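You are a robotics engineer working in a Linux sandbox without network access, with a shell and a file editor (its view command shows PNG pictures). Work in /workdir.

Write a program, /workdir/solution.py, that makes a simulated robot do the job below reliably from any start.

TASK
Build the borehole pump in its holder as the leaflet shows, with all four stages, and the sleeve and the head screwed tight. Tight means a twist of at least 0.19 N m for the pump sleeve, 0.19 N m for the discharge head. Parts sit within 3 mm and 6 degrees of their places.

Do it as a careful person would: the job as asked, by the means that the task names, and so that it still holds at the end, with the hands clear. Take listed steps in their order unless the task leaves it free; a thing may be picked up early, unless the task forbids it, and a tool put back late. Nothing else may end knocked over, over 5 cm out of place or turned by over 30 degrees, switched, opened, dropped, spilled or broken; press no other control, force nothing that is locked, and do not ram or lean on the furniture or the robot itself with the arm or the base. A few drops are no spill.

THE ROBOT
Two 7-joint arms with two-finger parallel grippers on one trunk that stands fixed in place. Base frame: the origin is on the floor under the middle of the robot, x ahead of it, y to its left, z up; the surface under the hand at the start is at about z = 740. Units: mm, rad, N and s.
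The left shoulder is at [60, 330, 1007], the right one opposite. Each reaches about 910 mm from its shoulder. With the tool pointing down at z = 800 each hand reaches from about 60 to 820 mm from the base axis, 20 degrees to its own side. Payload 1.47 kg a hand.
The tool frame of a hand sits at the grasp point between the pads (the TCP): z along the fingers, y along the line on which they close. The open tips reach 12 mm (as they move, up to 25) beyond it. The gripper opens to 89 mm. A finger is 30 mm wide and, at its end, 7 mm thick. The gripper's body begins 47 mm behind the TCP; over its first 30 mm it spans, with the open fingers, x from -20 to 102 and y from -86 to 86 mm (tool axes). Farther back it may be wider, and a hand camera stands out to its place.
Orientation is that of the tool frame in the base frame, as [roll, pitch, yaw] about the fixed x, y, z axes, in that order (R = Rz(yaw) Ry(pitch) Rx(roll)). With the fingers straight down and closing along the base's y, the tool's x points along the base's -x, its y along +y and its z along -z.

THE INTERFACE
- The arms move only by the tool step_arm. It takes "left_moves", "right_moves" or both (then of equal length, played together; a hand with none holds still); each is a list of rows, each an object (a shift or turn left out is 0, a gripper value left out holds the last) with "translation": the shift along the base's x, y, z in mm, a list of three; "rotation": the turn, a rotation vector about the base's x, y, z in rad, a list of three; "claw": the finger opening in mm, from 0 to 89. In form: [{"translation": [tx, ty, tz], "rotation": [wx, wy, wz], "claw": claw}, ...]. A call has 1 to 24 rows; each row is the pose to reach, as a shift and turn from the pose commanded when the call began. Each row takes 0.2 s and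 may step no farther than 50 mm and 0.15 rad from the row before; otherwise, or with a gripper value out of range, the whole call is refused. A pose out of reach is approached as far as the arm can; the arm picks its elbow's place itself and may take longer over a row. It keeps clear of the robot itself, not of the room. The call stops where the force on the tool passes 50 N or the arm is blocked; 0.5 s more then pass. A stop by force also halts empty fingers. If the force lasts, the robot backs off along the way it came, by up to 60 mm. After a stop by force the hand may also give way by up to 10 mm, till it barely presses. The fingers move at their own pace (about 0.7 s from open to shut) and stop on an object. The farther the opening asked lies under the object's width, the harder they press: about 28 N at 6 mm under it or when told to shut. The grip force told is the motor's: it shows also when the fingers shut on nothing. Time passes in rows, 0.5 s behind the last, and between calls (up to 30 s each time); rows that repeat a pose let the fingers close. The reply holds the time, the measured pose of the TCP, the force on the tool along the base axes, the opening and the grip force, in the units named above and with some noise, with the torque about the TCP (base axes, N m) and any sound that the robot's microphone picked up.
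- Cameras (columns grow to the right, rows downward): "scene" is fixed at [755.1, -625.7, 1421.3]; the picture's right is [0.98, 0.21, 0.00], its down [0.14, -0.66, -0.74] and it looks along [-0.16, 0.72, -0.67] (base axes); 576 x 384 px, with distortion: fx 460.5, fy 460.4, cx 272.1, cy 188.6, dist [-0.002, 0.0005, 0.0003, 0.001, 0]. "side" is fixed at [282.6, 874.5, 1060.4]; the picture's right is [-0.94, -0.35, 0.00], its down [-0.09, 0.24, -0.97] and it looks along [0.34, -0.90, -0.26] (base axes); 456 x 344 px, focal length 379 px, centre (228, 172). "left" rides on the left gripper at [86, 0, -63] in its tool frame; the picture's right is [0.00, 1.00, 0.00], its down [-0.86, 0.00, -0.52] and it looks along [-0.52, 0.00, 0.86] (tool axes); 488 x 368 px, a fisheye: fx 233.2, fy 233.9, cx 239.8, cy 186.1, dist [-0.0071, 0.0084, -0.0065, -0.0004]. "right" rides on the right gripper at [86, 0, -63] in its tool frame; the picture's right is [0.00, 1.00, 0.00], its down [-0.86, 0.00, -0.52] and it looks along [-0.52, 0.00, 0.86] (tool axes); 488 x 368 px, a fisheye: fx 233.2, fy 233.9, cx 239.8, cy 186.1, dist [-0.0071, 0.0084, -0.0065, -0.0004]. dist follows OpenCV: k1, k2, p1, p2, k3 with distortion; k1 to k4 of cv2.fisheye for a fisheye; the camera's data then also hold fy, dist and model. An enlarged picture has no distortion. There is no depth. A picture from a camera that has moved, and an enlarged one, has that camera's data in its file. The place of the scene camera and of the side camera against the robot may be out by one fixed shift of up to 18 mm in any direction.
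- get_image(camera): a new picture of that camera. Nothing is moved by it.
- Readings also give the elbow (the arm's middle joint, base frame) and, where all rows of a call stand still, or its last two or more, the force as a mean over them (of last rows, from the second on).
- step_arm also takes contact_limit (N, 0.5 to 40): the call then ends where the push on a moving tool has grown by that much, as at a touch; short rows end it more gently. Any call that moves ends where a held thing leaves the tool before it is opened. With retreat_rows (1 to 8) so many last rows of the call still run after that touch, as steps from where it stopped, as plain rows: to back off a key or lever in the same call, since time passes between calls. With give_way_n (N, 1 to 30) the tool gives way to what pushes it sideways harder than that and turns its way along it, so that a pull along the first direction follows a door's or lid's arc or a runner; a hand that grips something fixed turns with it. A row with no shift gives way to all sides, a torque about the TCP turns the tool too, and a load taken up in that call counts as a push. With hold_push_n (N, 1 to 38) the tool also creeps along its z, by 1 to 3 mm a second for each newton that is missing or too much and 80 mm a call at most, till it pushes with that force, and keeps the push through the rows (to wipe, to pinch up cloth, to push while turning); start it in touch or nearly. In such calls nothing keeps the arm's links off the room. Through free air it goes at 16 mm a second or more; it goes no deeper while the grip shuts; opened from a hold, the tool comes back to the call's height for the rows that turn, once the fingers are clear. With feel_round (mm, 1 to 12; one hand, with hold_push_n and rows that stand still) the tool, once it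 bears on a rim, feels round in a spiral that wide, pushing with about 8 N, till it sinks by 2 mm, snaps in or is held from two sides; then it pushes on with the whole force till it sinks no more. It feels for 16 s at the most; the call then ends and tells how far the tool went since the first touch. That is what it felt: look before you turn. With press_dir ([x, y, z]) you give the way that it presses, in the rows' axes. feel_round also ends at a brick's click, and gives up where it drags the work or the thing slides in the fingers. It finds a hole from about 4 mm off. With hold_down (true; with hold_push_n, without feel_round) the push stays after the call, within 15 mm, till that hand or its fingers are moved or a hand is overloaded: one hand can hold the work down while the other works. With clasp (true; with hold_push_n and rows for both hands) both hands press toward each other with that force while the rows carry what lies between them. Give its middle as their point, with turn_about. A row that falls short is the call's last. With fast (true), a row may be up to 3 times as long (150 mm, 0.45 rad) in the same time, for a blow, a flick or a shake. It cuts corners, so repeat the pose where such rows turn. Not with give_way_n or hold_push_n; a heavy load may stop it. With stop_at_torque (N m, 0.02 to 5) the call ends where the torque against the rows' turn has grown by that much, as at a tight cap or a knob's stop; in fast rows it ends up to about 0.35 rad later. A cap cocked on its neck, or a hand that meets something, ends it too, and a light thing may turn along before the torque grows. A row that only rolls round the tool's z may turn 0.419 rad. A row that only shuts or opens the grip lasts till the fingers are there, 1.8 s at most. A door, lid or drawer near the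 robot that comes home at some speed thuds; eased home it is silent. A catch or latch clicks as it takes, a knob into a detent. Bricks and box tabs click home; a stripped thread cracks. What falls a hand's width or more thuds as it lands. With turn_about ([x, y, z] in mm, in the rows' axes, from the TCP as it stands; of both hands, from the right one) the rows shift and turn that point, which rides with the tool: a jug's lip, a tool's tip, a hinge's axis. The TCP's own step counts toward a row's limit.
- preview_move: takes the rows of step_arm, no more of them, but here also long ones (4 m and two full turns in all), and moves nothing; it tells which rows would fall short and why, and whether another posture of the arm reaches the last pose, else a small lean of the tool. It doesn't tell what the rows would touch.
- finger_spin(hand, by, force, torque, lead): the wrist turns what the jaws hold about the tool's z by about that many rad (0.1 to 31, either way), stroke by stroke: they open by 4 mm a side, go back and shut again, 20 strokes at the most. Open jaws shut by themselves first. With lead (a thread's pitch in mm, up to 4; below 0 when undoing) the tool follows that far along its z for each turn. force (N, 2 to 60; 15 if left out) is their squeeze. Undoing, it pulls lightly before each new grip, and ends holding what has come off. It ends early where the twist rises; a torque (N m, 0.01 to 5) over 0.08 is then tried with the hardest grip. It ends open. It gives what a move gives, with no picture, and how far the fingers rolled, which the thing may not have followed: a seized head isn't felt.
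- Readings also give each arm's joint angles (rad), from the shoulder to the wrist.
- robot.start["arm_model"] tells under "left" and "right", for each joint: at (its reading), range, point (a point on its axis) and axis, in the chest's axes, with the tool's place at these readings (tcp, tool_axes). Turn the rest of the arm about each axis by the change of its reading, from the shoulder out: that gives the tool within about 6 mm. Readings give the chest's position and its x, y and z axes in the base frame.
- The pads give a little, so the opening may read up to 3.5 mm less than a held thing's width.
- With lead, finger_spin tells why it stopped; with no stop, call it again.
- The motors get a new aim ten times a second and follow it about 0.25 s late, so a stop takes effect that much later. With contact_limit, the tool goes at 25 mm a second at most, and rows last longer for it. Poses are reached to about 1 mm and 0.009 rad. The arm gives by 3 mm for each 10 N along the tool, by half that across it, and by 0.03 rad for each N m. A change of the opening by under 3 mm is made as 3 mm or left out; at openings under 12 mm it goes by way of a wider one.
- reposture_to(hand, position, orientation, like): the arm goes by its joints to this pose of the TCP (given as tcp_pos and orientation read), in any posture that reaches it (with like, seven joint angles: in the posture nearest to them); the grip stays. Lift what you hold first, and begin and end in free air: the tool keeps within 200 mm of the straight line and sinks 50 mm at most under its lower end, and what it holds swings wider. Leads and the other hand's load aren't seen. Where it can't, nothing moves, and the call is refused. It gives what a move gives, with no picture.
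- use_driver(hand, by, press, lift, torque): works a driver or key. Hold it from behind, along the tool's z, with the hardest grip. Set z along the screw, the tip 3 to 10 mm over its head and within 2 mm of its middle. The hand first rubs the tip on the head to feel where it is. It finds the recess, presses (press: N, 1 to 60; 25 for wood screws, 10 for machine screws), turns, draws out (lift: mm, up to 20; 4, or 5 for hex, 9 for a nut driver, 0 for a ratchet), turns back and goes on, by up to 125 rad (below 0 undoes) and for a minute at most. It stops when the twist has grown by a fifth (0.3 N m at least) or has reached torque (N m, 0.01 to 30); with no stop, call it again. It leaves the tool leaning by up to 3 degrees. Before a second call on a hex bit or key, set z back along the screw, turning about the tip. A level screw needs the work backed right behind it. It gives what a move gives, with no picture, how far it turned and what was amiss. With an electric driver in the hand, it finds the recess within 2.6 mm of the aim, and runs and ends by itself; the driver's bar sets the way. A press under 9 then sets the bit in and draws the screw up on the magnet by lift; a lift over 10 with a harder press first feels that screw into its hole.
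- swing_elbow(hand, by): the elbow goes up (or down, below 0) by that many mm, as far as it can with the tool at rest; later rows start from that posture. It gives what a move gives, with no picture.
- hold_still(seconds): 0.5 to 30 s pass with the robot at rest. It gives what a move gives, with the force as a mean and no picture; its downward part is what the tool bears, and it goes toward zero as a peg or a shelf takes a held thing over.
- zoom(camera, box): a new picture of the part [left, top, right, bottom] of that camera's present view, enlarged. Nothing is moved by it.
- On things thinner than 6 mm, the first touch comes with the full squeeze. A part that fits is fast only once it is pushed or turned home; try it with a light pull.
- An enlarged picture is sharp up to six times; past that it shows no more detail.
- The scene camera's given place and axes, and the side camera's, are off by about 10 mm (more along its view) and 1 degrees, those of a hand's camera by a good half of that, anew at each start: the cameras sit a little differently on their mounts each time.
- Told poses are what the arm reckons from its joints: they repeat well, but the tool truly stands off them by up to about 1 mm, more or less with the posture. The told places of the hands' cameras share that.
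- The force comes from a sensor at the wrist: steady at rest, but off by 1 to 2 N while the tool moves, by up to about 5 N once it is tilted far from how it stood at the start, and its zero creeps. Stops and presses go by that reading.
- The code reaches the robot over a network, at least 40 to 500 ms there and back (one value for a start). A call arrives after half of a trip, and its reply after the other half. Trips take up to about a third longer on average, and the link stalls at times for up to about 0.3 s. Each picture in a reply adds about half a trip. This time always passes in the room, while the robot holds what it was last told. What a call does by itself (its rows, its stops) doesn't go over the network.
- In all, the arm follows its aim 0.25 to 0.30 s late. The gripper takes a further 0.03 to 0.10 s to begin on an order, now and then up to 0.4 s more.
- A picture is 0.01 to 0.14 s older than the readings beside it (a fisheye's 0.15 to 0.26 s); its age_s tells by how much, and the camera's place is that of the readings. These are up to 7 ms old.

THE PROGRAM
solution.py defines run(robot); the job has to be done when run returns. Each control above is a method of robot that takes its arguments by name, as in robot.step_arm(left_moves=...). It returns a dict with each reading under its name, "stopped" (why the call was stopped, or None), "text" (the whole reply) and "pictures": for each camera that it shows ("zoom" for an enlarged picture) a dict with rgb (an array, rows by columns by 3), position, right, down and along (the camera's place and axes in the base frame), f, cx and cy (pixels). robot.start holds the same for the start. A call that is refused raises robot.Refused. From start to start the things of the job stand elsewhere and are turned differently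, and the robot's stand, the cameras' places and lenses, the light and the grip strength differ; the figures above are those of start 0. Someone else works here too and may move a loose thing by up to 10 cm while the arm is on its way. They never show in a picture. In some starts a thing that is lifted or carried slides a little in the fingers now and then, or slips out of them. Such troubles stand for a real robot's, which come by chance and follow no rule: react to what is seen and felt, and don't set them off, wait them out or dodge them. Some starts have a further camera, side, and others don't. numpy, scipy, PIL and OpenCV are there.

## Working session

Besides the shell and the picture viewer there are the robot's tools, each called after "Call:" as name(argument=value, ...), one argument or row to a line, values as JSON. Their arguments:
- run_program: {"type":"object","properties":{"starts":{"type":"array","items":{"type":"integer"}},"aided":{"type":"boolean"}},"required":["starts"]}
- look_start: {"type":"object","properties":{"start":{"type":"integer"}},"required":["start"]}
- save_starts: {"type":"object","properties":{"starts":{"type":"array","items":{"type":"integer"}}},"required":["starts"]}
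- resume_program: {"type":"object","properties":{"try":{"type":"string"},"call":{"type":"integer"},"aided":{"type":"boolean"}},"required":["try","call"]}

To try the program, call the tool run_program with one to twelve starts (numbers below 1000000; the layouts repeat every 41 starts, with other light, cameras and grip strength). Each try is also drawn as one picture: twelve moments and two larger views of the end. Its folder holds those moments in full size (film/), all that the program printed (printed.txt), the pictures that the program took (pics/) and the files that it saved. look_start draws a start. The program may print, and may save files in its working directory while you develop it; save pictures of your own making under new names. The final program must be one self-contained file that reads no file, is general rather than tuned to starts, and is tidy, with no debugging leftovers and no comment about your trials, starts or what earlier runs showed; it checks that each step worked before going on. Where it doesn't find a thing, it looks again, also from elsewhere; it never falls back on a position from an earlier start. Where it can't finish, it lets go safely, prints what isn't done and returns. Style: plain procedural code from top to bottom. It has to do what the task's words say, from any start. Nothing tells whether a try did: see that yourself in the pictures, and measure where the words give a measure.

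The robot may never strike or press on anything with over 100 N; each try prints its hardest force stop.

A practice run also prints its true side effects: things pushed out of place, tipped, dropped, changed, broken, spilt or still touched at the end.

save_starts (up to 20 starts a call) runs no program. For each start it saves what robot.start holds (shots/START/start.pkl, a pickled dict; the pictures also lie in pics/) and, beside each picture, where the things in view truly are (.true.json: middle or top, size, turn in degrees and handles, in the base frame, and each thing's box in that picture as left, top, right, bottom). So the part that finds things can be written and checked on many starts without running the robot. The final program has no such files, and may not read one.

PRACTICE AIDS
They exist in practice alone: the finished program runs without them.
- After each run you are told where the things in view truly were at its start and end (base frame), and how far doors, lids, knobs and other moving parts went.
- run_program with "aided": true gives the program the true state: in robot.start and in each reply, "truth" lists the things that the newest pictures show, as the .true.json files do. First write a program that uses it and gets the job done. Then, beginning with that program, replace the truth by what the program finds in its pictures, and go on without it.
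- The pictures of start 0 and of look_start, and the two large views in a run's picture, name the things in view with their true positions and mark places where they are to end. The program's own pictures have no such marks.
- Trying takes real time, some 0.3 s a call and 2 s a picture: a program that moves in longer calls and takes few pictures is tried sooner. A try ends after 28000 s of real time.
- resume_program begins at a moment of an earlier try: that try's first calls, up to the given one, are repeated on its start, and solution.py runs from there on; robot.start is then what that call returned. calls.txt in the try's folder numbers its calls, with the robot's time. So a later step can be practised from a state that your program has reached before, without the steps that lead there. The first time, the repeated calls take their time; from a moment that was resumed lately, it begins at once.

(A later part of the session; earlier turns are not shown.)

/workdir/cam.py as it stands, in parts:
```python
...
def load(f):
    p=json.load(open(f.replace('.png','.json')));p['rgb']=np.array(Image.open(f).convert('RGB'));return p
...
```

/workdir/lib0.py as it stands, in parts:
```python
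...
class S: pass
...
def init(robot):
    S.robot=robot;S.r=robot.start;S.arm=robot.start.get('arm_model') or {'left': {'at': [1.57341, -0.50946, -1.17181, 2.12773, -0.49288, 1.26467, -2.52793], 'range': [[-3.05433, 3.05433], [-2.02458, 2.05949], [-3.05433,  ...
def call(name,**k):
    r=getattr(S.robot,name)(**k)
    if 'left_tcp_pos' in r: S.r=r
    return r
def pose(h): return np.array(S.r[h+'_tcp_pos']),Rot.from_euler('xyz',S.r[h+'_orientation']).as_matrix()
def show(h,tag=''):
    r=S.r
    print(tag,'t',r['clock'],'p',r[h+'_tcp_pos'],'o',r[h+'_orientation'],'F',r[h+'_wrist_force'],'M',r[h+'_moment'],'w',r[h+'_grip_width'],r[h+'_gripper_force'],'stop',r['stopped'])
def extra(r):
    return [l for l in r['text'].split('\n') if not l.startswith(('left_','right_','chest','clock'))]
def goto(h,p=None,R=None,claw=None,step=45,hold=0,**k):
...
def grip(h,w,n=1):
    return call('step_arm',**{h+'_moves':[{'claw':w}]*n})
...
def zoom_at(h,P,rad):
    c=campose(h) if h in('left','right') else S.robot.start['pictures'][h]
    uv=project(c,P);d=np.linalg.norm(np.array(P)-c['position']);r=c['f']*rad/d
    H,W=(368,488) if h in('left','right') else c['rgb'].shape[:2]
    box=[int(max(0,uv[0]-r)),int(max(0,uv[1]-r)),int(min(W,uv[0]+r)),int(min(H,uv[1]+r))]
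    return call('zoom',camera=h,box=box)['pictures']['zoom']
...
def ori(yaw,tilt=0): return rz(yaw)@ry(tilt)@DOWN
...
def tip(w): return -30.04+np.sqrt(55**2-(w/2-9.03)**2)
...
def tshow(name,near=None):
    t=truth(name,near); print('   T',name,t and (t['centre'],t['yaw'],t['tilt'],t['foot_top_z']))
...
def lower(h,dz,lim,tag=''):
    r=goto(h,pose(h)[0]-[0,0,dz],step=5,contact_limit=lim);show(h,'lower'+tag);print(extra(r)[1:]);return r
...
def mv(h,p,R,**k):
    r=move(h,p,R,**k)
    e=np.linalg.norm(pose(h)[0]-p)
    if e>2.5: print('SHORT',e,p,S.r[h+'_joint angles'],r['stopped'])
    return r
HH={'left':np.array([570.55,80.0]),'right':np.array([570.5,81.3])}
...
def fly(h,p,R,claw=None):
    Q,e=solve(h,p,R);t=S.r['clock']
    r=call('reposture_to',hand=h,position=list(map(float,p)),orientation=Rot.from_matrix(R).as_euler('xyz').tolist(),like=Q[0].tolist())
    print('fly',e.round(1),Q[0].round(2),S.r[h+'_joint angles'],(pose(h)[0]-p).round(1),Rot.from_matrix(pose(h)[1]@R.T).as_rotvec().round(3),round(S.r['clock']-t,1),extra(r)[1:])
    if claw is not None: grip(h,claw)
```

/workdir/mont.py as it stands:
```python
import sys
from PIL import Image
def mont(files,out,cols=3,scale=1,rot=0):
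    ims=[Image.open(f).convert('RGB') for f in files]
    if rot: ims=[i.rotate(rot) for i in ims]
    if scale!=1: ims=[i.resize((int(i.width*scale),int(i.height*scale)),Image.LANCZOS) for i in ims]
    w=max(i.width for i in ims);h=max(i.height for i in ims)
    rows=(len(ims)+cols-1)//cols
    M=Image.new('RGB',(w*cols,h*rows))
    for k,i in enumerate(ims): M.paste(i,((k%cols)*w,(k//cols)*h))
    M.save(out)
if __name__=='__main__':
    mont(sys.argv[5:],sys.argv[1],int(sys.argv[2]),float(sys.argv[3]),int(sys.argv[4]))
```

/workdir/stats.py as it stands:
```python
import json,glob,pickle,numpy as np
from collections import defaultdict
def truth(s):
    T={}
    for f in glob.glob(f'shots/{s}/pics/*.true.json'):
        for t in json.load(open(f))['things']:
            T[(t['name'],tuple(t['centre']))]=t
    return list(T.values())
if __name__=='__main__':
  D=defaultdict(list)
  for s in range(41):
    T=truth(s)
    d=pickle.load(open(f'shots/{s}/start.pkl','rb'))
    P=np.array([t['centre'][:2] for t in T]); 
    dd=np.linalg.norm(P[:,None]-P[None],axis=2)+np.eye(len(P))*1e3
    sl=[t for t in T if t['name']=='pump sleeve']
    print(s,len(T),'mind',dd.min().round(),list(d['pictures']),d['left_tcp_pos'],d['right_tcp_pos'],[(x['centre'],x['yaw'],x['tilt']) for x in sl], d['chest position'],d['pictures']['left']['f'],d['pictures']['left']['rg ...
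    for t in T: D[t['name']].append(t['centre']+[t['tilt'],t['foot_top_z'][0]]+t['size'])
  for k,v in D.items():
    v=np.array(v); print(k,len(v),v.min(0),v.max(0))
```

Call:
resume_program(
  try="runs/015_start0",
  call=227,
  aided=true,
)

```text
start 0: the program ran to its end; ended at 431 s after 29 calls; force stops 0; side effects: bh sleeve is still touched; picture: runs/018_start0/film.png
truly, at the start (base frame, mm): inlet body middle [701.0, 270.0, 813.0], turned 64.0 degrees; inlet screen middle [574.0, -56.0, 752.0], turned 141.0 degrees; stage impeller middle [376.0, 201.0, 749.0], turned 68.0 degrees; stage diffuser middle [437.0, -4.0, 750.0], turned 56.0 degrees; stage impeller middle [456.0, 169.0, 749.0], turned 44.0 degrees; stage diffuser middle [564.0, -151.0, 750.0], turned 159.0 degrees; stage impeller middle [542.0, 386.0, 749.0], turned -54.0 degrees; stage diffuser middle [438.0, -147.0, 750.0], turned -41.0 degrees; stage impeller middle [680.0, 414.0, 749.0], turned -106.0 degrees; stage diffuser middle [708.0, 6.0, 750.0], turned -106.0 degrees; bearing spider middle [547.0, 211.0, 748.0], turned 155.0 degrees; flanged shaft bush middle [645.0, -38.0, 752.0], turned -169.0 degrees; valve seat middle [686.0, -134.0, 749.0], turned 7.0 degrees; valve poppet middle [470.0, -245.0, 754.0], turned 154.0 degrees; pump sleeve middle [871.0, -116.0, 769.0], turned 19.0 degrees; discharge head middle [588.0, -287.0, 762.0], turned -83.0 degrees
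truly, at the end (base frame, mm): inlet body middle [570.0, 80.0, 821.0], turned 90.0 degrees; inlet screen middle [571.0, 80.0, 770.0], turned 141.0 degrees; stage diffuser middle [571.0, 81.0, 804.0], turned 52.0 degrees; stage diffuser middle [570.0, 80.0, 824.0], turned 179.0 degrees; stage diffuser middle [570.0, 80.0, 844.0], turned -19.0 degrees; stage diffuser middle [572.0, 80.0, 864.0], turned -137.0 degrees; bearing spider middle [570.0, 80.0, 882.0], turned -144.0 degrees; valve seat middle [571.0, 81.0, 899.0], turned 27.0 degrees; valve poppet middle [571.0, 80.0, 915.0], turned 172.0 degrees; pump sleeve middle [570.0, 72.0, 976.0], turned 121.0 degrees; discharge head middle [588.0, -287.0, 762.0], turned -83.0 degrees; borehole pump leaflet middle [881.0, 307.0, 873.0], turned -82.0 degrees
True
fly [0.] [-0.25  0.5   0.    1.45  0.62  1.7  -2.28] [-0.248, 0.496, -0.007, 1.452, 0.618, 1.696, -2.281] [-0.3 -0.8  0. ] [-0.    -0.    -0.001] 4.8 []
[-0.176, 0.525, 0.037, 1.745, 0.66, 1.375, -2.389]
down t 397.5 p [527.3, -180.3, 775.3] o [-3.142, -0.785, 1.944] F [-0.3, 0.1, -0.2] M [0.0, -0.01, -0.02] w 79.7 0.0 stop None
[-0.082, 0.59, 0.115, 1.923, 0.764, 1.094, -2.445]
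grip t 399.2 p [527.2, -180.6, 775.3] o [-3.142, -0.785, 1.944] F [-0.7, -0.4, -0.4] M [0.03, 0.0, -0.01] w 57.3 24.9 stop None
up t 401.4 p [527.2, -180.2, 914.2] o [3.142, -0.782, 1.944] F [-0.3, 0.0, -3.8] M [-0.03, -0.03, -0.03] w 57.3 25.8 stop None
   T sleeve ([516.0, -152.0, 908.0], -159.0, 90, [874.0, 941.0])
   T sleeve ([515.0, -154.0, 817.0], 120.0, 0, [748.0, 885.0])
[0.586, 0.414, 0.115, 1.967, -0.845, 1.232, -0.747]
lower t 408.3 p [513.4, -148.6, 839.0] o [3.133, 0.789, 1.932] F [0.2, 0.0, -4.0] M [-0.05, 0.0, -0.01] w 57.3 24.9 stop stopped in row 4 (right hand): the force on the tool changed by as much as was asked; the commanded pose now lies on the row's line, as far along as the tool got
["stopped in row 4 (right hand): the force on the tool changed by as much as was asked; the commanded pose now lies on the row's line, as far along as the tool got"]
   T sleeve ([516.0, -155.0, 808.0], 120.0, 0, [740.0, 876.0])
fly [0.] [ 0.37  0.04  0.    1.9  -0.    1.2   0.02] [0.38, 0.042, -0.014, 1.895, 0.0, 1.206, 0.017] [-0.2 -0.7  0.1] [-0.002  0.    -0.   ] 2.0 []
grip t 423.0 p [515.9, -155.1, 871.3] o [-3.14, -0.002, 0.349] F [-0.1, 0.7, 0.2] M [0.04, -0.02, 0.02] w 56.8 24.7 stop None
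SHORT 8.889319434017423 [np.float64(570.5), np.float64(81.3), 1066] [0.641, 0.871, 0.106, 0.461, -0.082, 1.81, 0.342] None
   T sleeve ([569.0, 72.0, 1002.0], 121.0, 0, [934.0, 1071.0])
[0.641, 0.871, 0.106, 0.461, -0.082, 1.81, 0.342]
lower t 430.4 p [569.1, 71.9, 1038.8] o [-3.138, -0.002, 0.347] F [0.1, -0.2, -2.3] M [0.05, -0.03, 0.0] w 56.8 24.7 stop stopped in row 8 (right hand): the force on the tool changed by as much as was asked; the commanded pose now lies on the row's line, as far along as the tool got
["stopped in row 8 (right hand): the force on the tool changed by as much as was asked; the commanded pose now lies on the row's line, as far along as the tool got"]
   T sleeve ([570.0, 72.0, 976.0], 121.0, 0, [907.0, 1044.0])
```

```bash
cd /workdir && cat > t1.py <<'EOF'
from stats import *
D=defaultdict(list)
for s in range(41):
    for t in truth(s):
        c=np.array(t['centre'][:2]);d=min(np.hypot(*(c-[60,330])),np.hypot(*(c-[60,-330])))
        D[t['name']].append(round(d))
for k,v in D.items(): print(k,len(v),sorted(v)[:3],sorted(v)[-12:])
for t in range(0,50,5):
    a=np.radians(t)
    for z in (765,865,1000,1060):
        ds=np.arange(400,1000);W=np.stack([ds-247*np.sin(a)-76*np.cos(a),z+247*np.cos(a)-76*np.sin(a)-1007+0*ds]);print(t,z,ds[np.linalg.norm(W,axis=0)<632].max(),end=' | ')
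    print()
for s in range(41):
    for f in glob.glob(f'shots/{s}/pics/*.true.json'):
        for t in json.load(open(f))['things']:
            if 'leaflet' in t['name']: print(s,t)
EOF
python3 t1.py; grep -h leaflet -r runs/018_start0/*.txt | head -3
```

```text
inlet body 41 [338, 391, 392] [658, 664, 666, 676, 678, 683, 690, 701, 725, 787, 829, 855]
inlet screen 41 [296, 363, 393] [627, 637, 640, 645, 651, 652, 661, 680, 687, 706, 718, 721]
stage impeller 164 [222, 253, 263] [676, 684, 685, 690, 690, 692, 723, 736, 738, 749, 749, 760]
stage diffuser 164 [317, 319, 347] [757, 772, 772, 772, 774, 775, 786, 805, 810, 821, 837, 840]
bearing spider 41 [274, 305, 312] [580, 598, 599, 616, 617, 625, 661, 663, 676, 691, 700, 708]
flanged shaft bush 41 [326, 340, 369] [550, 569, 591, 626, 634, 639, 641, 641, 643, 654, 658, 747]
valve seat 41 [282, 291, 327] [583, 589, 594, 609, 616, 634, 644, 656, 667, 679, 694, 725]
valve poppet 41 [402, 410, 419] [643, 653, 665, 669, 672, 706, 716, 731, 733, 744, 826, 861]
pump sleeve 41 [347, 381, 389] [724, 725, 737, 742, 747, 751, 757, 763, 804, 809, 834, 839]
discharge head 41 [334, 446, 468] [711, 718, 720, 720, 720, 762, 765, 770, 771, 771, 805, 841]
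0 765 707 | 0 865 699 | 0 1000 660 | 0 1060 632 | 
5 765 729 | 5 865 721 | 5 1000 684 | 5 1060 657 | 
10 765 749 | 10 865 743 | 10 1000 709 | 10 1060 682 | 
15 765 768 | 15 865 764 | 15 1000 732 | 15 1060 707 | 
20 765 786 | 20 865 784 | 20 1000 755 | 20 1060 732 | 
25 765 803 | 25 865 803 | 25 1000 777 | 25 1060 755 | 
30 765 817 | 30 865 820 | 30 1000 798 | 30 1060 778 | 
35 765 830 | 35 865 835 | 35 1000 817 | 35 1060 799 | 
40 765 840 | 40 865 848 | 40 1000 834 | 40 1060 818 | 
45 765 848 | 45 865 860 | 45 1000 850 | 45 1060 835 | 
```

```bash
cd /workdir && tail -30 runs/018_start0/calls.txt | tr '\n' ';'; cat > e.py <<'EOF'
def run(robot):
    init(robot)
    r=np.radians;h='right'
    t=truth('sleeve')['centre'];t=[515.8,-155.0]
    tl=r(15);R=ori(r(200),tl);g=np.array([t[0],t[1],876-14.]);p=g-6*R[:,2]
    mv(h,pose(h)[0]+[0,0,60],pose(h)[1]);fly(h,p+[0,0,110],R);mv(h,p+[0,0,50],R);zoom_at(h,[t[0],t[1],850],60)
    goto(h,p,R,contact_limit=8,hold=1);grip(h,48,2);show(h,'grip')
    off=R.T@(np.array([*t,740])-pose(h)[0])
    H=HH[h];R2=ori(r(220),tl)
    mv(h,np.array([*t,937])-R@off,R);mv(h,np.array([*H,937])-R2@off,R2);call('get_image',camera=h);zoom_at(h,[*H,935],50);tshow('sleeve');print(S.r['right_joint angles'])
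    for i in range(4):
        z=(pose(h)[0]+R2@off)[2]
        q=lower(h,min(45,z-778),6);call('get_image',camera=h);tshow('sleeve')
        if q['stopped']:break
EOF
cat lib0.py e.py > solution.py
```

```text
227 383.6 s zoom;228 385.2 s step_arm;229 390.0 s reposture_to;230 391.1 s step_arm;231 392.7 s step_arm;232 392.9 s zoom;233 394.4 s step_arm;234 397.5 s step_arm;235 399.2 s step_arm;236 399.5 s zoom;237 401.4 s step_arm;238 405.2 s step_arm;239 406.4 s step_arm;240 406.7 s get_image;241 408.3 s step_arm;242 409.7 s step_arm;243 411.4 s step_arm;244 411.6 s zoom;245 413.2 s step_arm;246 415.2 s reposture_to;247 416.6 s step_arm;248 417.0 s zoom;249 421.3 s step_arm;250 423.0 s step_arm;251 425.0 s step_arm;252 427.2 s step_arm;253 427.5 s get_image;254 427.9 s zoom;255 430.4 s step_arm;256 430.7 s get_image;
```

Call:
resume_program(
  try="runs/018_start0",
  call=244,
  aided=true,
)

```text
start 0: the program ran to its end; ended at 439 s after 18 calls; force stops 0; side effects: bh sleeve is still touched; picture: runs/019_start0/film.png
truly, at the start (base frame, mm): inlet body middle [701.0, 270.0, 813.0], turned 64.0 degrees; inlet screen middle [574.0, -56.0, 752.0], turned 141.0 degrees; stage impeller middle [376.0, 201.0, 749.0], turned 68.0 degrees; stage diffuser middle [437.0, -4.0, 750.0], turned 56.0 degrees; stage impeller middle [456.0, 169.0, 749.0], turned 44.0 degrees; stage diffuser middle [564.0, -151.0, 750.0], turned 159.0 degrees; stage impeller middle [542.0, 386.0, 749.0], turned -54.0 degrees; stage diffuser middle [438.0, -147.0, 750.0], turned -41.0 degrees; stage impeller middle [680.0, 414.0, 749.0], turned -106.0 degrees; stage diffuser middle [708.0, 6.0, 750.0], turned -106.0 degrees; bearing spider middle [547.0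, 211.0, 748.0], turned 155.0 degrees; flanged shaft bush middle [645.0, -38.0, 752.0], turned -169.0 degrees; valve seat middle [686.0, -134.0, 749.0], turned 7.0 degrees; valve poppet middle [470.0, -245.0, 754.0], turned 154.0 degrees; pump sleeve middle [871.0, -116.0, 769.0], turned 19.0 degrees; discharge head middle [588.0, -287.0, 762.0], turned -83.0 degrees
truly, at the end (base frame, mm): inlet body middle [571.0, 80.0, 821.0], turned 90.0 degrees; inlet screen middle [571.0, 80.0, 770.0], turned 141.0 degrees; stage diffuser middle [571.0, 81.0, 804.0], turned 52.0 degrees; stage diffuser middle [571.0, 81.0, 824.0], turned 179.0 degrees; stage diffuser middle [571.0, 81.0, 844.0], turned -18.0 degrees; stage diffuser middle [571.0, 81.0, 864.0], turned -137.0 degrees; bearing spider middle [571.0, 81.0, 882.0], turned -144.0 degrees; valve seat middle [571.0, 82.0, 899.0], turned 27.0 degrees; valve poppet middle [571.0, 81.0, 915.0], turned 172.0 degrees; pump sleeve middle [571.0, 81.0, 855.0], turned 141.0 degrees; discharge head middle [588.0, -287.0, 762.0], turned -83.0 degrees; borehole pump leaflet middle [881.0, 307.0, 873.0], turned -82.0 degrees
fly [0.] [ 0.37 -0.13  0.    2.23 -0.01  0.77  0.02] [0.372, -0.126, 0.0, 2.232, -0.014, 0.771, 0.037] [-0.   0.3 -0.2] [-0.003 -0.003 -0.006] 2.0 []
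grip t 421.8 p [514.2, -155.4, 867.2] o [3.138, -0.258, 0.356] F [-0.1, 0.3, -0.3] M [0.01, -0.04, 0.02] w 57.3 25.7 stop None
   T sleeve ([571.0, 82.0, 1005.0], 140.0, 1, [936.0, 1073.0])
[0.546, 0.421, 0.18, 1.297, -0.086, 1.168, 0.028]
lower t 429.6 p [569.3, 80.9, 1019.8] o [3.136, -0.265, 0.698] F [-0.2, -0.3, -3.5] M [0.04, -0.03, 0.01] w 57.3 25.2 stop None
[]
   T sleeve ([571.0, 81.0, 961.0], 140.0, 0, [892.0, 1029.0])
lower t 432.6 p [569.3, 81.2, 974.2] o [3.136, -0.264, 0.698] F [0.0, -0.4, -3.7] M [0.06, 0.02, 0.02] w 56.8 24.9 stop None
[]
   T sleeve ([571.0, 81.0, 915.0], 140.0, 1, [847.0, 984.0])
lower t 435.6 p [569.3, 81.0, 929.7] o [3.136, -0.264, 0.698] F [-0.1, -0.4, -3.7] M [0.01, 0.01, 0.0] w 56.8 24.4 stop None
[]
   T sleeve ([571.0, 81.0, 871.0], 140.0, 1, [802.0, 939.0])
lower t 438.0 p [569.5, 80.7, 914.3] o [3.136, -0.264, 0.697] F [-1.1, -1.2, -2.9] M [0.01, -0.01, -0.01] w 56.8 25.0 stop stopped in row 5 (right hand): the force on the tool changed by as much as was asked; the commanded pose now lies on the row's line, as far along as the tool got
["stopped in row 5 (right hand): the force on the tool changed by as much as was asked; the commanded pose now lies on the row's line, as far along as the tool got"]
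   T sleeve ([571.0, 81.0, 855.0], 141.0, 1, [787.0, 924.0])
```

```bash
cd /workdir && tail -1 runs/019_start0/calls.txt; cat > e.py <<'EOF'
def run(robot):
    init(robot)
    r=np.radians;h='right';H=HH[h]
    grip(h,74,2);call('get_image',camera=h);tshow('sleeve')
    R=ori(r(220));mv(h,[*H,921],R);show(h)
    for i in range(5):
        q=call('finger_spin',hand=h,by=12,force=20,torque=0.3,lead=1.5);show(h,'spin');print(extra(q)[1:])
        call('get_image',camera=h);tshow('sleeve');tshow('body')
        if 'twist' in q['text'] : break
EOF
cat lib0.py e.py > solution.py
```

```text
262 438.3 s get_image
```

Call:
resume_program(
  try="runs/019_start0",
  call=262,
  aided=true,
)

```text
start 0: the program ran to its end; ended at 527 s after 7 calls; force stops 0; side effects: none; picture: runs/020_start0/film.png
truly, at the start (base frame, mm): inlet body middle [701.0, 270.0, 813.0], turned 64.0 degrees; inlet screen middle [574.0, -56.0, 752.0], turned 141.0 degrees; stage impeller middle [376.0, 201.0, 749.0], turned 68.0 degrees; stage diffuser middle [437.0, -4.0, 750.0], turned 56.0 degrees; stage impeller middle [456.0, 169.0, 749.0], turned 44.0 degrees; stage diffuser middle [564.0, -151.0, 750.0], turned 159.0 degrees; stage impeller middle [542.0, 386.0, 749.0], turned -54.0 degrees; stage diffuser middle [438.0, -147.0, 750.0], turned -41.0 degrees; stage impeller middle [680.0, 414.0, 749.0], turned -106.0 degrees; stage diffuser middle [708.0, 6.0, 750.0], turned -106.0 degrees; bearing spider middle [547.0, 211.0, 748.0], turned 155.0 degrees; flanged shaft bush middle [645.0, -38.0, 752.0], turned -169.0 degrees; valve seat middle [686.0, -134.0, 749.0], turned 7.0 degrees; valve poppet middle [470.0, -245.0, 754.0], turned 154.0 degrees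; pump sleeve middle [871.0, -116.0, 769.0], turned 19.0 degrees; discharge head middle [588.0, -287.0, 762.0], turned -83.0 degrees
truly, at the end (base frame, mm): inlet body middle [570.0, 80.0, 821.0], turned 92.0 degrees; inlet screen middle [571.0, 80.0, 770.0], turned 143.0 degrees; stage diffuser middle [570.0, 80.0, 804.0], turned 54.0 degrees; stage diffuser middle [569.0, 80.0, 824.0], turned -180.0 degrees; stage diffuser middle [570.0, 80.0, 844.0], turned -17.0 degrees; stage diffuser middle [570.0, 80.0, 864.0], turned -136.0 degrees; bearing spider middle [569.0, 80.0, 882.0], turned -143.0 degrees; valve seat middle [570.0, 80.0, 899.0], turned 29.0 degrees; valve poppet middle [570.0, 80.0, 915.0], turned 174.0 degrees; pump sleeve middle [570.0, 80.0, 850.0], turned 142.0 degrees; discharge head middle [588.0, -287.0, 762.0], turned -83.0 degrees; borehole pump leaflet middle [881.0, 307.0, 873.0], turned -82.0 degrees
   T sleeve ([570.0, 80.0, 855.0], 141.0, 0, [787.0, 923.0])
 t 441.8 p [570.6, 81.3, 920.8] o [-3.14, -0.002, 0.7] F [-0.1, -0.1, -0.4] M [0.02, 0.0, 0.0] w 73.6 0.0 stop None
spin t 482.6 p [570.3, 81.1, 917.5] o [-3.133, 0.01, -1.882] F [-0.1, -0.3, -0.5] M [0.04, -0.01, 0.01] w 71.5 0.1 stop None
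['strokes: 5']
   T sleeve ([570.0, 80.0, 852.0], 173.0, 0, [784.0, 920.0])
   T body ([570.0, 80.0, 821.0], 88.0, 0, [748.0, 894.0])
spin t 526.8 p [569.6, 80.8, 916.8] o [-3.136, -0.009, 0.6] F [0.0, -0.4, -0.5] M [0.07, 0.0, 0.01] w 71.5 0.0 stop the twist at the wrist rose to the torque asked for
['strokes: 5', 'stopped: the twist at the wrist rose to the torque asked for']
   T sleeve ([570.0, 80.0, 850.0], 142.0, 0, [782.0, 919.0])
   T body ([570.0, 80.0, 821.0], 92.0, 0, [748.0, 894.0])
```

```bash
cd /workdir && tail -1 runs/020_start0/calls.txt; cat > e.py <<'EOF'
def twist(h,a,tq):
    rows=[{'rotation':[0,0,-a*i/8]} for i in range(1,9)]
    y=pose(h)[1];q=call('step_arm',**{h+'_moves':rows},stop_at_torque=tq);show(h,'twist %.3f'%Rot.from_matrix(pose(h)[1]@y.T).as_rotvec()[2]);print(extra(q)[1:])
def run(robot):
    init(robot)
    r=np.radians;h='right';H=HH[h]
    grip(h,48,2);twist(h,0.4,0.3);call('get_image',camera=h);tshow('sleeve');tshow('body');grip(h,74,2)
    mv(h,[*H,1000],pose(h)[1])
    R=ori(r(200));z=740+11+tip(58);fly(h,[588,-287,1000],R);mv(h,[588,-287,z+40],R,claw=76);goto(h,[588,-287,z],R,contact_limit=8,hold=1);grip(h,48,2);show(h,'grip')
    off=R.T@(np.array([588,-287,740])-pose(h)[0])
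    mv(h,[588,-287,1000],R);R=ori(r(220));fly(h,np.array([*H,970])-R@off,R);mv(h,np.array([*H,935])-R@off,R);zoom_at(h,[*H,925],50)
    lower(h,30,6);zoom_at(h,[*H,925],50);tshow('head')
    for i in range(5):
        q=call('finger_spin',hand=h,by=20,force=20,torque=0.3,lead=1.5);show(h,'spin');print(extra(q)[1:])
        call('get_image',camera=h);tshow('sleeve');tshow('head')
        if 'twist' in q['text'] : break
    print(q['text']);print({k:v for k,v in q.items() if k not in('text','truth')})
    zoom_at(h,[*H,925],50)
EOF
cat lib0.py e.py > solution.py
```

```text
269 527.1 s get_image
```

Call:
resume_program(
  try="runs/020_start0",
  call=269,
  aided=true,
)

```text
start 0: the program ran to its end; ended at 638 s after 20 calls; force stops 0; side effects: none; picture: runs/021_start0/film.png
truly, at the start (base frame, mm): inlet body middle [701.0, 270.0, 813.0], turned 64.0 degrees; inlet screen middle [574.0, -56.0, 752.0], turned 141.0 degrees; stage impeller middle [376.0, 201.0, 749.0], turned 68.0 degrees; stage diffuser middle [437.0, -4.0, 750.0], turned 56.0 degrees; stage impeller middle [456.0, 169.0, 749.0], turned 44.0 degrees; stage diffuser middle [564.0, -151.0, 750.0], turned 159.0 degrees; stage impeller middle [542.0, 386.0, 749.0], turned -54.0 degrees; stage diffuser middle [438.0, -147.0, 750.0], turned -41.0 degrees; stage impeller middle [680.0, 414.0, 749.0], turned -106.0 degrees; stage diffuser middle [708.0, 6.0, 750.0], turned -106.0 degrees; bearing spider middle [547.0, 211.0, 748.0], turned 155.0 degrees; flanged shaft bush middle [645.0, -38.0, 752.0], turned -169.0 degrees; valve seat middle [686.0, -134.0, 749.0], turned 7.0 degrees; valve poppet middle [470.0, -245.0, 754.0], turned 154.0 degrees; pump sleeve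 middle [871.0, -116.0, 769.0], turned 19.0 degrees; discharge head middle [588.0, -287.0, 762.0], turned -83.0 degrees
truly, at the end (base frame, mm): inlet body middle [570.0, 80.0, 821.0], turned 89.0 degrees; inlet screen middle [571.0, 80.0, 770.0], turned 140.0 degrees; pump sleeve middle [570.0, 80.0, 850.0], turned 140.0 degrees; discharge head middle [570.0, 80.0, 932.0], turned -65.0 degrees; borehole pump leaflet middle [881.0, 307.0, 873.0], turned -82.0 degrees
0])
spin t 616.2 p [569.7, 81.2, 942.5] o [-3.134, 0.016, -2.274] F [-0.2, -0.6, -0.2] M [0.08, -0.04, 0.0] w 70.8 0.0 stop None
['strokes: 7']
   T sleeve ([570.0, 80.0, 850.0], 139.0, 0, [782.0, 919.0])
   T head ([570.0, 80.0, 932.0], -55.0, 0, [910.0, 954.0])
spin t 637.1 p [569.9, 80.9, 942.4] o [3.138, -0.009, 0.696] F [-0.5, -0.5, -0.2] M [0.06, -0.06, 0.01] w 70.8 0.1 stop the twist at the wrist rose to the torque asked for
['strokes: 2', 'stopped: the twist at the wrist rose to the torque asked for']
   T sleeve ([570.0, 80.0, 850.0], 140.0, 0, [782.0, 919.0])
   T head ([570.0, 80.0, 932.0], -65.0, 0, [910.0, 954.0])
clock: 637.1
left_tcp_pos: [399.8, 430.0, 1029.0]
left_orientation: [3.138, 0.0, -0.005]
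left_wrist_force: [-0.4, 0.4, 0.6]
left_mean force: [-0.22, 0.28, 0.65]
left_moment: [-0.06, -0.08, 0.0]
left_grip_width: 59.6
left_gripper_force: 0.1
left_joint angles: [-0.009, -0.436, -0.232, 2.272, -0.098, 1.297, -0.197]
left_elbow: [-18.1, 341.0, 1294.0]
right_tcp_pos: [569.9, 80.9, 942.4]
right_orientation: [3.138, -0.009, 0.696]
right_wrist_force: [-0.5, -0.5, -0.2]
right_mean force: [-0.46, -0.54, -0.25]
right_moment: [0.06, -0.06, 0.01]
right_grip_width: 70.8
right_gripper_force: 0.1
right_joint angles: [0.562, 0.691, 0.19, 1.143, -0.129, 1.309, 0.045]
right_elbow: [245.9, -201.0, 1200.2]
chest position: [0.0, 0.0, 1007.1]
chest axes: [[1.0, 0.0, 0.0], [0.0, 1.0, 0.0], [0.0, 0.0, 1.0]]
fingers rolled: 0.017
strokes: 2
stopped: the twist at the wrist rose to the torque asked for
{'stopped': 'the twist at the wrist rose to the torque asked for', 'clock': 637.1, 'left_tcp_pos': [399.8, 430.0, 1029.0], 'left_orientation': [3.138, 0.0, -0.005], 'left_wrist_force': [-0.4, 0.4, 0.6], 'left_mean force': [-0.22, 0.28, 0.65], 'left_moment': [-0.06, -0.08, 0.0], 'left_grip_width': 59.6, 'left_gripper_force': 0.1, 'left_joint angles': [-0.009, -0.436, -0.232, 2.272, -0.098, 1.297, -0.197], 'left_elbow': [-18.1, 341.0, 1294.0], 'right_tcp_pos': [569.9, 80.9, 942.4], 'right_orientation': [3.138, -0.009, 0.696], 'right_wrist_force': [-0.5, -0.5, -0.2], 'right_mean force': [-0.46, -0.54, -0.25], 'right_moment': [0.06, -0.06, 0.01], 'right_grip_width': 70.8, 'right_gripper_force': 0.1, 'right_joint angles': [0.562, 0.691, 0.19, 1.143, -0.129, 1.309, 0.045], 'right_elbow': [245.9, -201.0, 1200.2], 'chest position': [0.0, 0.0, 1007.1], 'chest axes': [[1.0, 0.0, 0.0], [0.0, 1.0, 0.0], [0.0, 0.0, 1.0]], 'fingers rolled': 0.017, 'strokes': 2, 'pictures': {}}
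```

```bash
cd /workdir; cat runs/021_start0/printed.txt | cut -c1-260 | head -16; tail -8 runs/021_start0/calls.txt
```

```text
twist -0.069 t 530.3 p [569.9, 80.6, 916.7] o [-3.136, -0.011, 0.532] F [0.5, -0.4, -0.3] M [0.04, 0.0, -0.06] w 58.0 27.8 stop stopped in row 3 (right hand): the torque grew by the amount asked; the commanded pose is now the measured one
['stopped in row 3 (right hand): the torque grew by the amount asked; the commanded pose is now the measured one']
   T sleeve ([570.0, 80.0, 850.0], 140.0, 0, [782.0, 919.0])
   T body ([570.0, 80.0, 821.0], 90.0, 0, [748.0, 894.0])
fly [0.] [ 0.08  0.18  0.    1.72 -0.    1.24 -0.27] [0.061, 0.183, 0.026, 1.723, -0.01, 1.236, -0.26] [ 0.5  1.1 -0.2] [-0.005 -0.002 -0.   ] 2.7 []
grip t 543.5 p [587.8, -287.4, 772.1] o [-3.138, -0.002, 0.351] F [-0.7, 1.3, 1.0] M [0.04, -0.03, 0.02] w 56.4 24.7 stop None
fly [0.] [ 0.68  0.72  0.    0.91 -0.    1.51 -0.02] [0.674, 0.717, 0.003, 0.916, -0.003, 1.506, -0.019] [ 0.8 -0.8  0.5] [ 0.    -0.003 -0.   ] 2.8 []
lower t 552.8 p [569.8, 81.1, 946.6] o [-3.138, 0.003, 0.698] F [-0.7, -1.4, -2.5] M [0.08, 0.03, 0.03] w 56.0 23.8 stop stopped in row 6 (right hand): the force on the tool changed by as much as was asked; the commanded pose now lies on the row's line, as far
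["stopped in row 6 (right hand): the force on the tool changed by as much as was asked; the commanded pose now lies on the row's line, as far along as the tool got"]
   T head ([570.0, 81.0, 936.0], -64.0, 0, [914.0, 958.0])
spin t 616.2 p [569.7, 81.2, 942.5] o [-3.134, 0.016, -2.274] F [-0.2, -0.6, -0.2] M [0.08, -0.04, 0.0] w 70.8 0.0 stop None
['strokes: 7']
   T sleeve ([570.0, 80.0, 850.0], 139.0, 0, [782.0, 919.0])
   T head ([570.0, 80.0, 932.0], -55.0, 0, [910.0, 954.0])
spin t 637.1 p [569.9, 80.9, 942.4] o [3.138, -0.009, 0.696] F [-0.5, -0.5, -0.2] M [0.06, -0.06, 0.01] w 70.8 0.1 stop the twist at the wrist rose to the torque asked for
['strokes: 2', 'stopped: the twist at the wrist rose to the torque asked for']
282 550.7 s zoom
283 552.8 s step_arm
284 553.1 s zoom
285 616.2 s finger_spin
286 616.5 s get_image
287 637.1 s finger_spin
288 637.3 s get_image
289 637.7 s zoom
```

View /workdir/runs/021_start0/film.png

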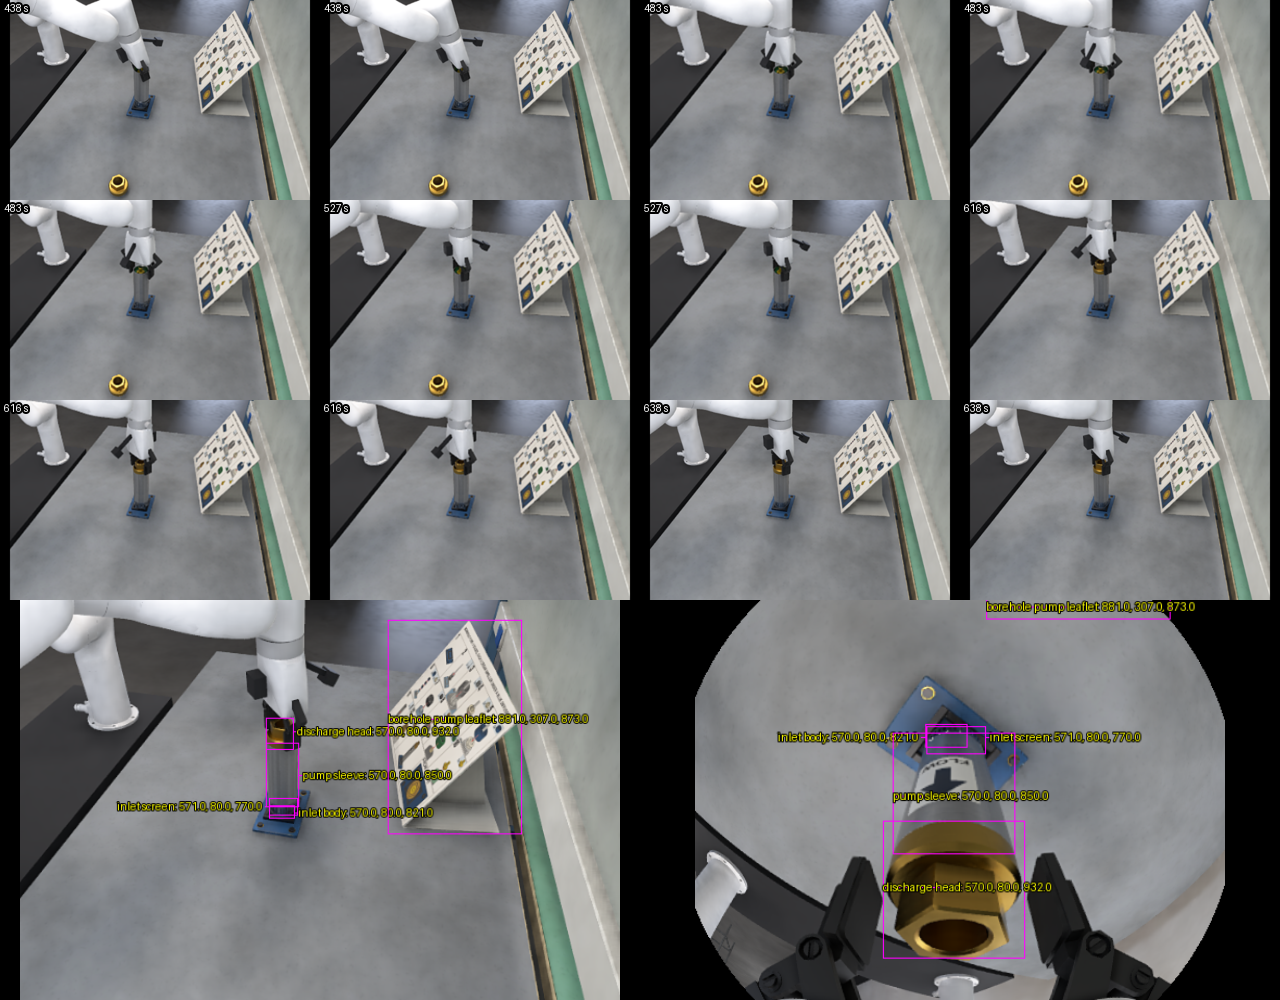

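```bash
cd /workdir && cat > e.py <<'EOF'
def run(robot):
    init(robot)
    h='right'
    grip(h,48,2);y=pose(h)[1]
    for i in range(26):
        q=call('step_arm',right_moves=[{'rotation':[0,0,-0.018]}]*3)
        call('get_image',camera=h)
        print(i,round(Rot.from_matrix(pose(h)[1]@y.T).as_rotvec()[2],3),q['right_moment'],[(truth(n) or {}).get('yaw') for n in('body','sleeve','head')],extra(q)[1:])
EOF
cat lib0.py e.py > solution.py
```

```text
(no output)
```

Call:
resume_program(
  try="runs/021_start0",
  call=289,
  aided=true,
)

```text
start 0: the program ran to its end; ended at 687 s after 53 calls; force stops 0; side effects: bh head is still touched; picture: runs/022_start0/film.png
truly, at the start (base frame, mm): inlet body middle [701.0, 270.0, 813.0], turned 64.0 degrees; inlet screen middle [574.0, -56.0, 752.0], turned 141.0 degrees; stage impeller middle [376.0, 201.0, 749.0], turned 68.0 degrees; stage diffuser middle [437.0, -4.0, 750.0], turned 56.0 degrees; stage impeller middle [456.0, 169.0, 749.0], turned 44.0 degrees; stage diffuser middle [564.0, -151.0, 750.0], turned 159.0 degrees; stage impeller middle [542.0, 386.0, 749.0], turned -54.0 degrees; stage diffuser middle [438.0, -147.0, 750.0], turned -41.0 degrees; stage impeller middle [680.0, 414.0, 749.0], turned -106.0 degrees; stage diffuser middle [708.0, 6.0, 750.0], turned -106.0 degrees; bearing spider middle [547.0, 211.0, 748.0], turned 155.0 degrees; flanged shaft bush middle [645.0, -38.0, 752.0], turned -169.0 degrees; valve seat middle [686.0, -134.0, 749.0], turned 7.0 degrees; valve poppet middle [470.0, -245.0, 754.0], turned 154.0 degrees; pump sleeve middle [871.0, -116.0, 769.0], turned 19.0 degrees; discharge head middle [588.0, -287.0, 762.0], turned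 -83.0 degrees
truly, at the end (base frame, mm): inlet body middle [570.0, 80.0, 821.0], turned 88.0 degrees; inlet screen middle [571.0, 80.0, 770.0], turned 140.0 degrees; pump sleeve middle [570.0, 80.0, 850.0], turned 139.0 degrees; discharge head middle [570.0, 80.0, 932.0], turned -65.0 degrees; borehole pump leaflet middle [881.0, 307.0, 873.0], turned -82.0 degrees
0 -0.013 [0.04, -0.04, 0.18] [88.0, 139.0, -65.0] []
1 -0.014 [0.04, -0.06, 0.52] [88.0, 139.0, -66.0] []
2 -0.025 [0.05, -0.04, 0.91] [88.0, 139.0, -66.0] []
3 -0.042 [0.05, -0.07, 0.91] [88.0, 139.0, -66.0] []
4 -0.064 [0.05, -0.06, 0.89] [88.0, 139.0, -66.0] []
5 -0.081 [0.04, -0.05, 0.87] [88.0, 139.0, -66.0] []
6 -0.106 [0.07, -0.08, 0.76] [88.0, 139.0, -66.0] []
7 -0.118 [0.05, -0.06, 0.77] [88.0, 139.0, -66.0] []
8 -0.14 [0.08, -0.08, 0.74] [88.0, 139.0, -66.0] []
9 -0.156 [0.02, -0.06, 0.69] [88.0, 139.0, -66.0] []
10 -0.179 [0.09, -0.09, 0.7] [88.0, 139.0, -66.0] []
11 -0.2 [0.07, -0.13, 0.55] [88.0, 139.0, -66.0] []
12 -0.219 [0.06, -0.06, 0.58] [88.0, 139.0, -66.0] []
13 -0.238 [0.06, -0.07, 0.5] [88.0, 139.0, -66.0] []
14 -0.254 [0.06, -0.08, 0.54] [88.0, 139.0, -66.0] []
15 -0.273 [0.07, -0.04, 0.52] [88.0, 139.0, -66.0] []
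16 -0.294 [0.06, -0.05, 0.37] [88.0, 139.0, -66.0] []
17 -0.306 [0.06, -0.05, 0.49] [88.0, 139.0, -66.0] []
18 -0.331 [0.07, -0.04, 0.38] [88.0, 139.0, -66.0] []
19 -0.347 [0.09, -0.04, 0.39] [88.0, 139.0, -66.0] []
20 -0.367 [0.06, -0.05, 0.34] [88.0, 139.0, -66.0] []
21 -0.384 [0.08, -0.03, 0.33] [88.0, 139.0, -66.0] []
22 -0.406 [0.05, 0.02, 0.25] [88.0, 139.0, -66.0] []
23 -0.425 [0.07, -0.01, 0.22] [88.0, 139.0, -66.0] []
24 -0.447 [0.07, -0.02, 0.11] [88.0, 139.0, -65.0] []
25 -0.461 [0.1, -0.01, 0.11] [88.0, 139.0, -65.0] []
```

Call:
save_starts(
  starts=[41,82,45,4100],
)

```text
shots/41: start.pkl, pics/000_scene.true.json, pics/000_right.true.json, pics/000_left.true.json, pics/000_side.true.json
shots/82: start.pkl, pics/000_scene.true.json, pics/000_right.true.json, pics/000_left.true.json, pics/000_side.true.json
shots/45: start.pkl, pics/000_scene.true.json, pics/000_right.true.json, pics/000_left.true.json, pics/000_side.true.json
shots/4100: start.pkl, pics/000_scene.true.json, pics/000_right.true.json, pics/000_left.true.json, pics/000_side.true.json
```

```bash
cd /workdir && python3 mont.py tmp/a.png 6 0.5 0 $(for i in $(seq 0 35); do echo shots/$i/pics/000_scene.png; done)
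```

```text
(no output)
```

View /workdir/tmp/a.png

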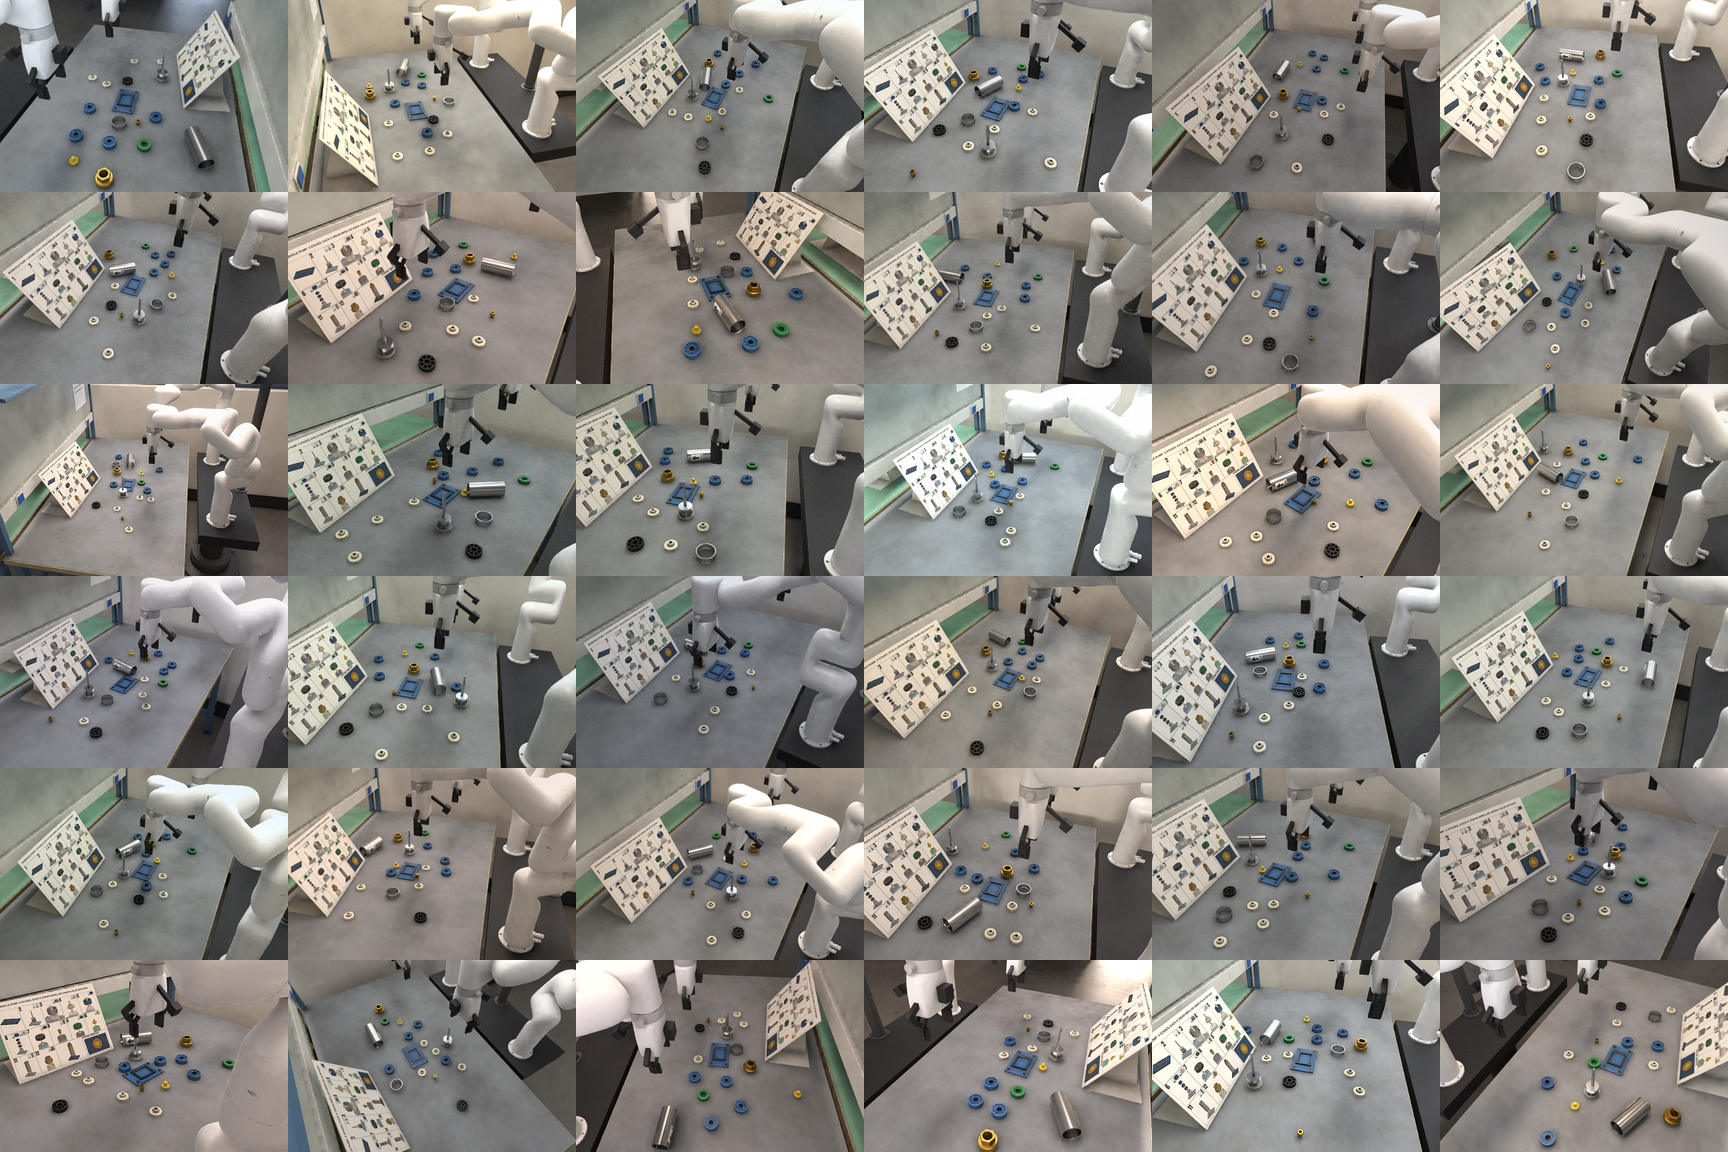

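```bash
cd /workdir && cat > t1.py <<'EOF'
from stats import *
for s in (0,41,82,4100,4,45):
    d=pickle.load(open(f'shots/{s}/start.pkl','rb'))
    print(s,d['chest position'],d['left_tcp_pos'],d['arm_model']['left']['point'][0],[(t['centre'],t['yaw']) for t in truth(s) if t['name'] in('inlet body','pump sleeve')],list(d['pictures']),d['pictures']['left']['f'],d['pictures']['scene']['position'])
print({tuple(pickle.load(open(f'shots/{s}/start.pkl','rb'))['chest position']) for s in range(41)})
EOF
python3 t1.py; cat runs/021_start0/pics/*zoom.json | tail -1; head -c 600 shots/0/pics/000_left.json
```

```text
0 [0.0, 0.0, 1007.1] [476.7, 241.9, 988.1] [60.0, 330.0, 0.0] [([701.0, 270.0, 813.0], 64.0), ([871.0, -116.0, 769.0], 19.0)] ['scene', 'right', 'left', 'side'] 233.2 [ 755.1 -625.7 1421.3]
41 [0.2, -0.1, 1007.1] [359.5, 154.3, 1086.4] [60.0, 330.0, 0.0] [([701.0, 270.0, 813.0], 64.0), ([871.0, -116.0, 769.0], 19.0)] ['scene', 'right', 'left', 'side'] 233.2 [ 373.3 -557.5 1508.8]
82 [0.2, 0.0, 1007.1] [450.1, 208.2, 1073.1] [60.0, 330.0, 0.0] [([701.0, 270.0, 813.0], 64.0), ([871.0, -116.0, 769.0], 19.0)] ['scene', 'right', 'left', 'side'] 233.2 [ 402.9 -690.  1338.2]
4100 [-0.2, -0.1, 1007.0] [409.2, 216.4, 1084.0] [60.0, 330.0, 0.0] [([701.0, 270.0, 813.0], 64.0), ([871.0, -116.0, 769.0], 19.0)] ['scene', 'right', 'left', 'side'] 233.2 [ 341.4  710.7 1458.9]
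4 [0.0, -0.1, 1007.0] [439.8, 144.5, 985.7] [60.0, 330.0, 0.0] [([714.0, 321.0, 813.0], -107.0), ([857.0, -86.0, 769.0], -6.0)] ['scene', 'right', 'left', 'side'] 233.2 [ 515.5  798.2 1511.8]
45 [0.0, -0.1, 1006.9] [443.9, 130.7, 1004.8] [60.0, 330.0, 0.0] [([714.0, 321.0, 813.0], -107.0), ([857.0, -86.0, 769.0], -6.0)] ['scene', 'right', 'left', 'side'] 233.2 [ 446.2  708.5 1598.3]
{(0.0, 0.1, 1006.9), (-0.1, 0.1, 1007.0), (0.1, 0.1, 1007.1), (-0.0, -0.2, 1006.9), (0.0, 0.2, 1007.0), (0.0, -0.1, 1007.0), (0.1, -0.2, 1006.9), (-0.0, -0.1, 1007.1), (-0.1, -0.1, 1007.0), (-0.2, 0.2, 1007.1), (0.1, 0.2, 1007.1), (0.0, 0.3, 1007.0), (-0.0, 0.0, 1007.0), (-0.0, -0.1, 1006.9), (0.0, 0.0, 1007.1), (-0.2, -0.1, 1006.9), (0.1, -0.1, 1006.9), (0.1, -0.0, 1007.0), (0.2, 0.0, 1007.0), (0.0, -0.0, 1006.9), (0.1, -0.0, 1007.1), (-0.1, 0.3, 1007.0), (0.0, 0.1, 1007.0), (0.0, 0.1, 1007.1), (0.1, 0.1, 1007.0), (-0.2, -0.0, 1006.9), (0.1, -0.0, 1006.9), (-0.1, -0.0, 1006.9)}
{"position": [636.8, 137.6, 1028.5], "right": [0.6419, -0.7668, -0.0026], "down": [-0.654, -0.5492, 0.5202], "along": [-0.4003, -0.3322, -0.8541], "f": 566.0, "cx": 241.6, "cy": 145.2, "age_s": 0.172}{"position": [636.9, 136.7, 1009.1], "right": [0.6424, -0.7664, -0.0041], "down": [-0.6531, -0.5501, 0.5205], "along": [-0.4012, -0.3317, -0.8538], "f": 460.9, "cx": 243.3, "cy": 93.2, "age_s": 0.161}{"position": [636.0, 136.7, 1006.0], "right": [0.6407, -0.7677, 0.0035], "down": [-0.6617, -0.5499, 0.5097], "along": [-0.3894, -0.3288, -0.8603], "f": 437.5, "cx": 244.6, "cy": 83.2, "age_s": 0.186}{"position": [390.3, 241.4, 1051.5], "right": [-0.0005, 1.0, 0.0012], "down": [0.8549, -0.0001, 0.5189], "along": [0.5189, 0.0013, -0.8549], "f": 233.2, "cx": 239.8, "cy": 186.1, "fy": 233.9, "dist": [-0.0071, 0.0084, -0.0065, -0.0004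], "model": "fisheye", "age_s": 0.216}
```

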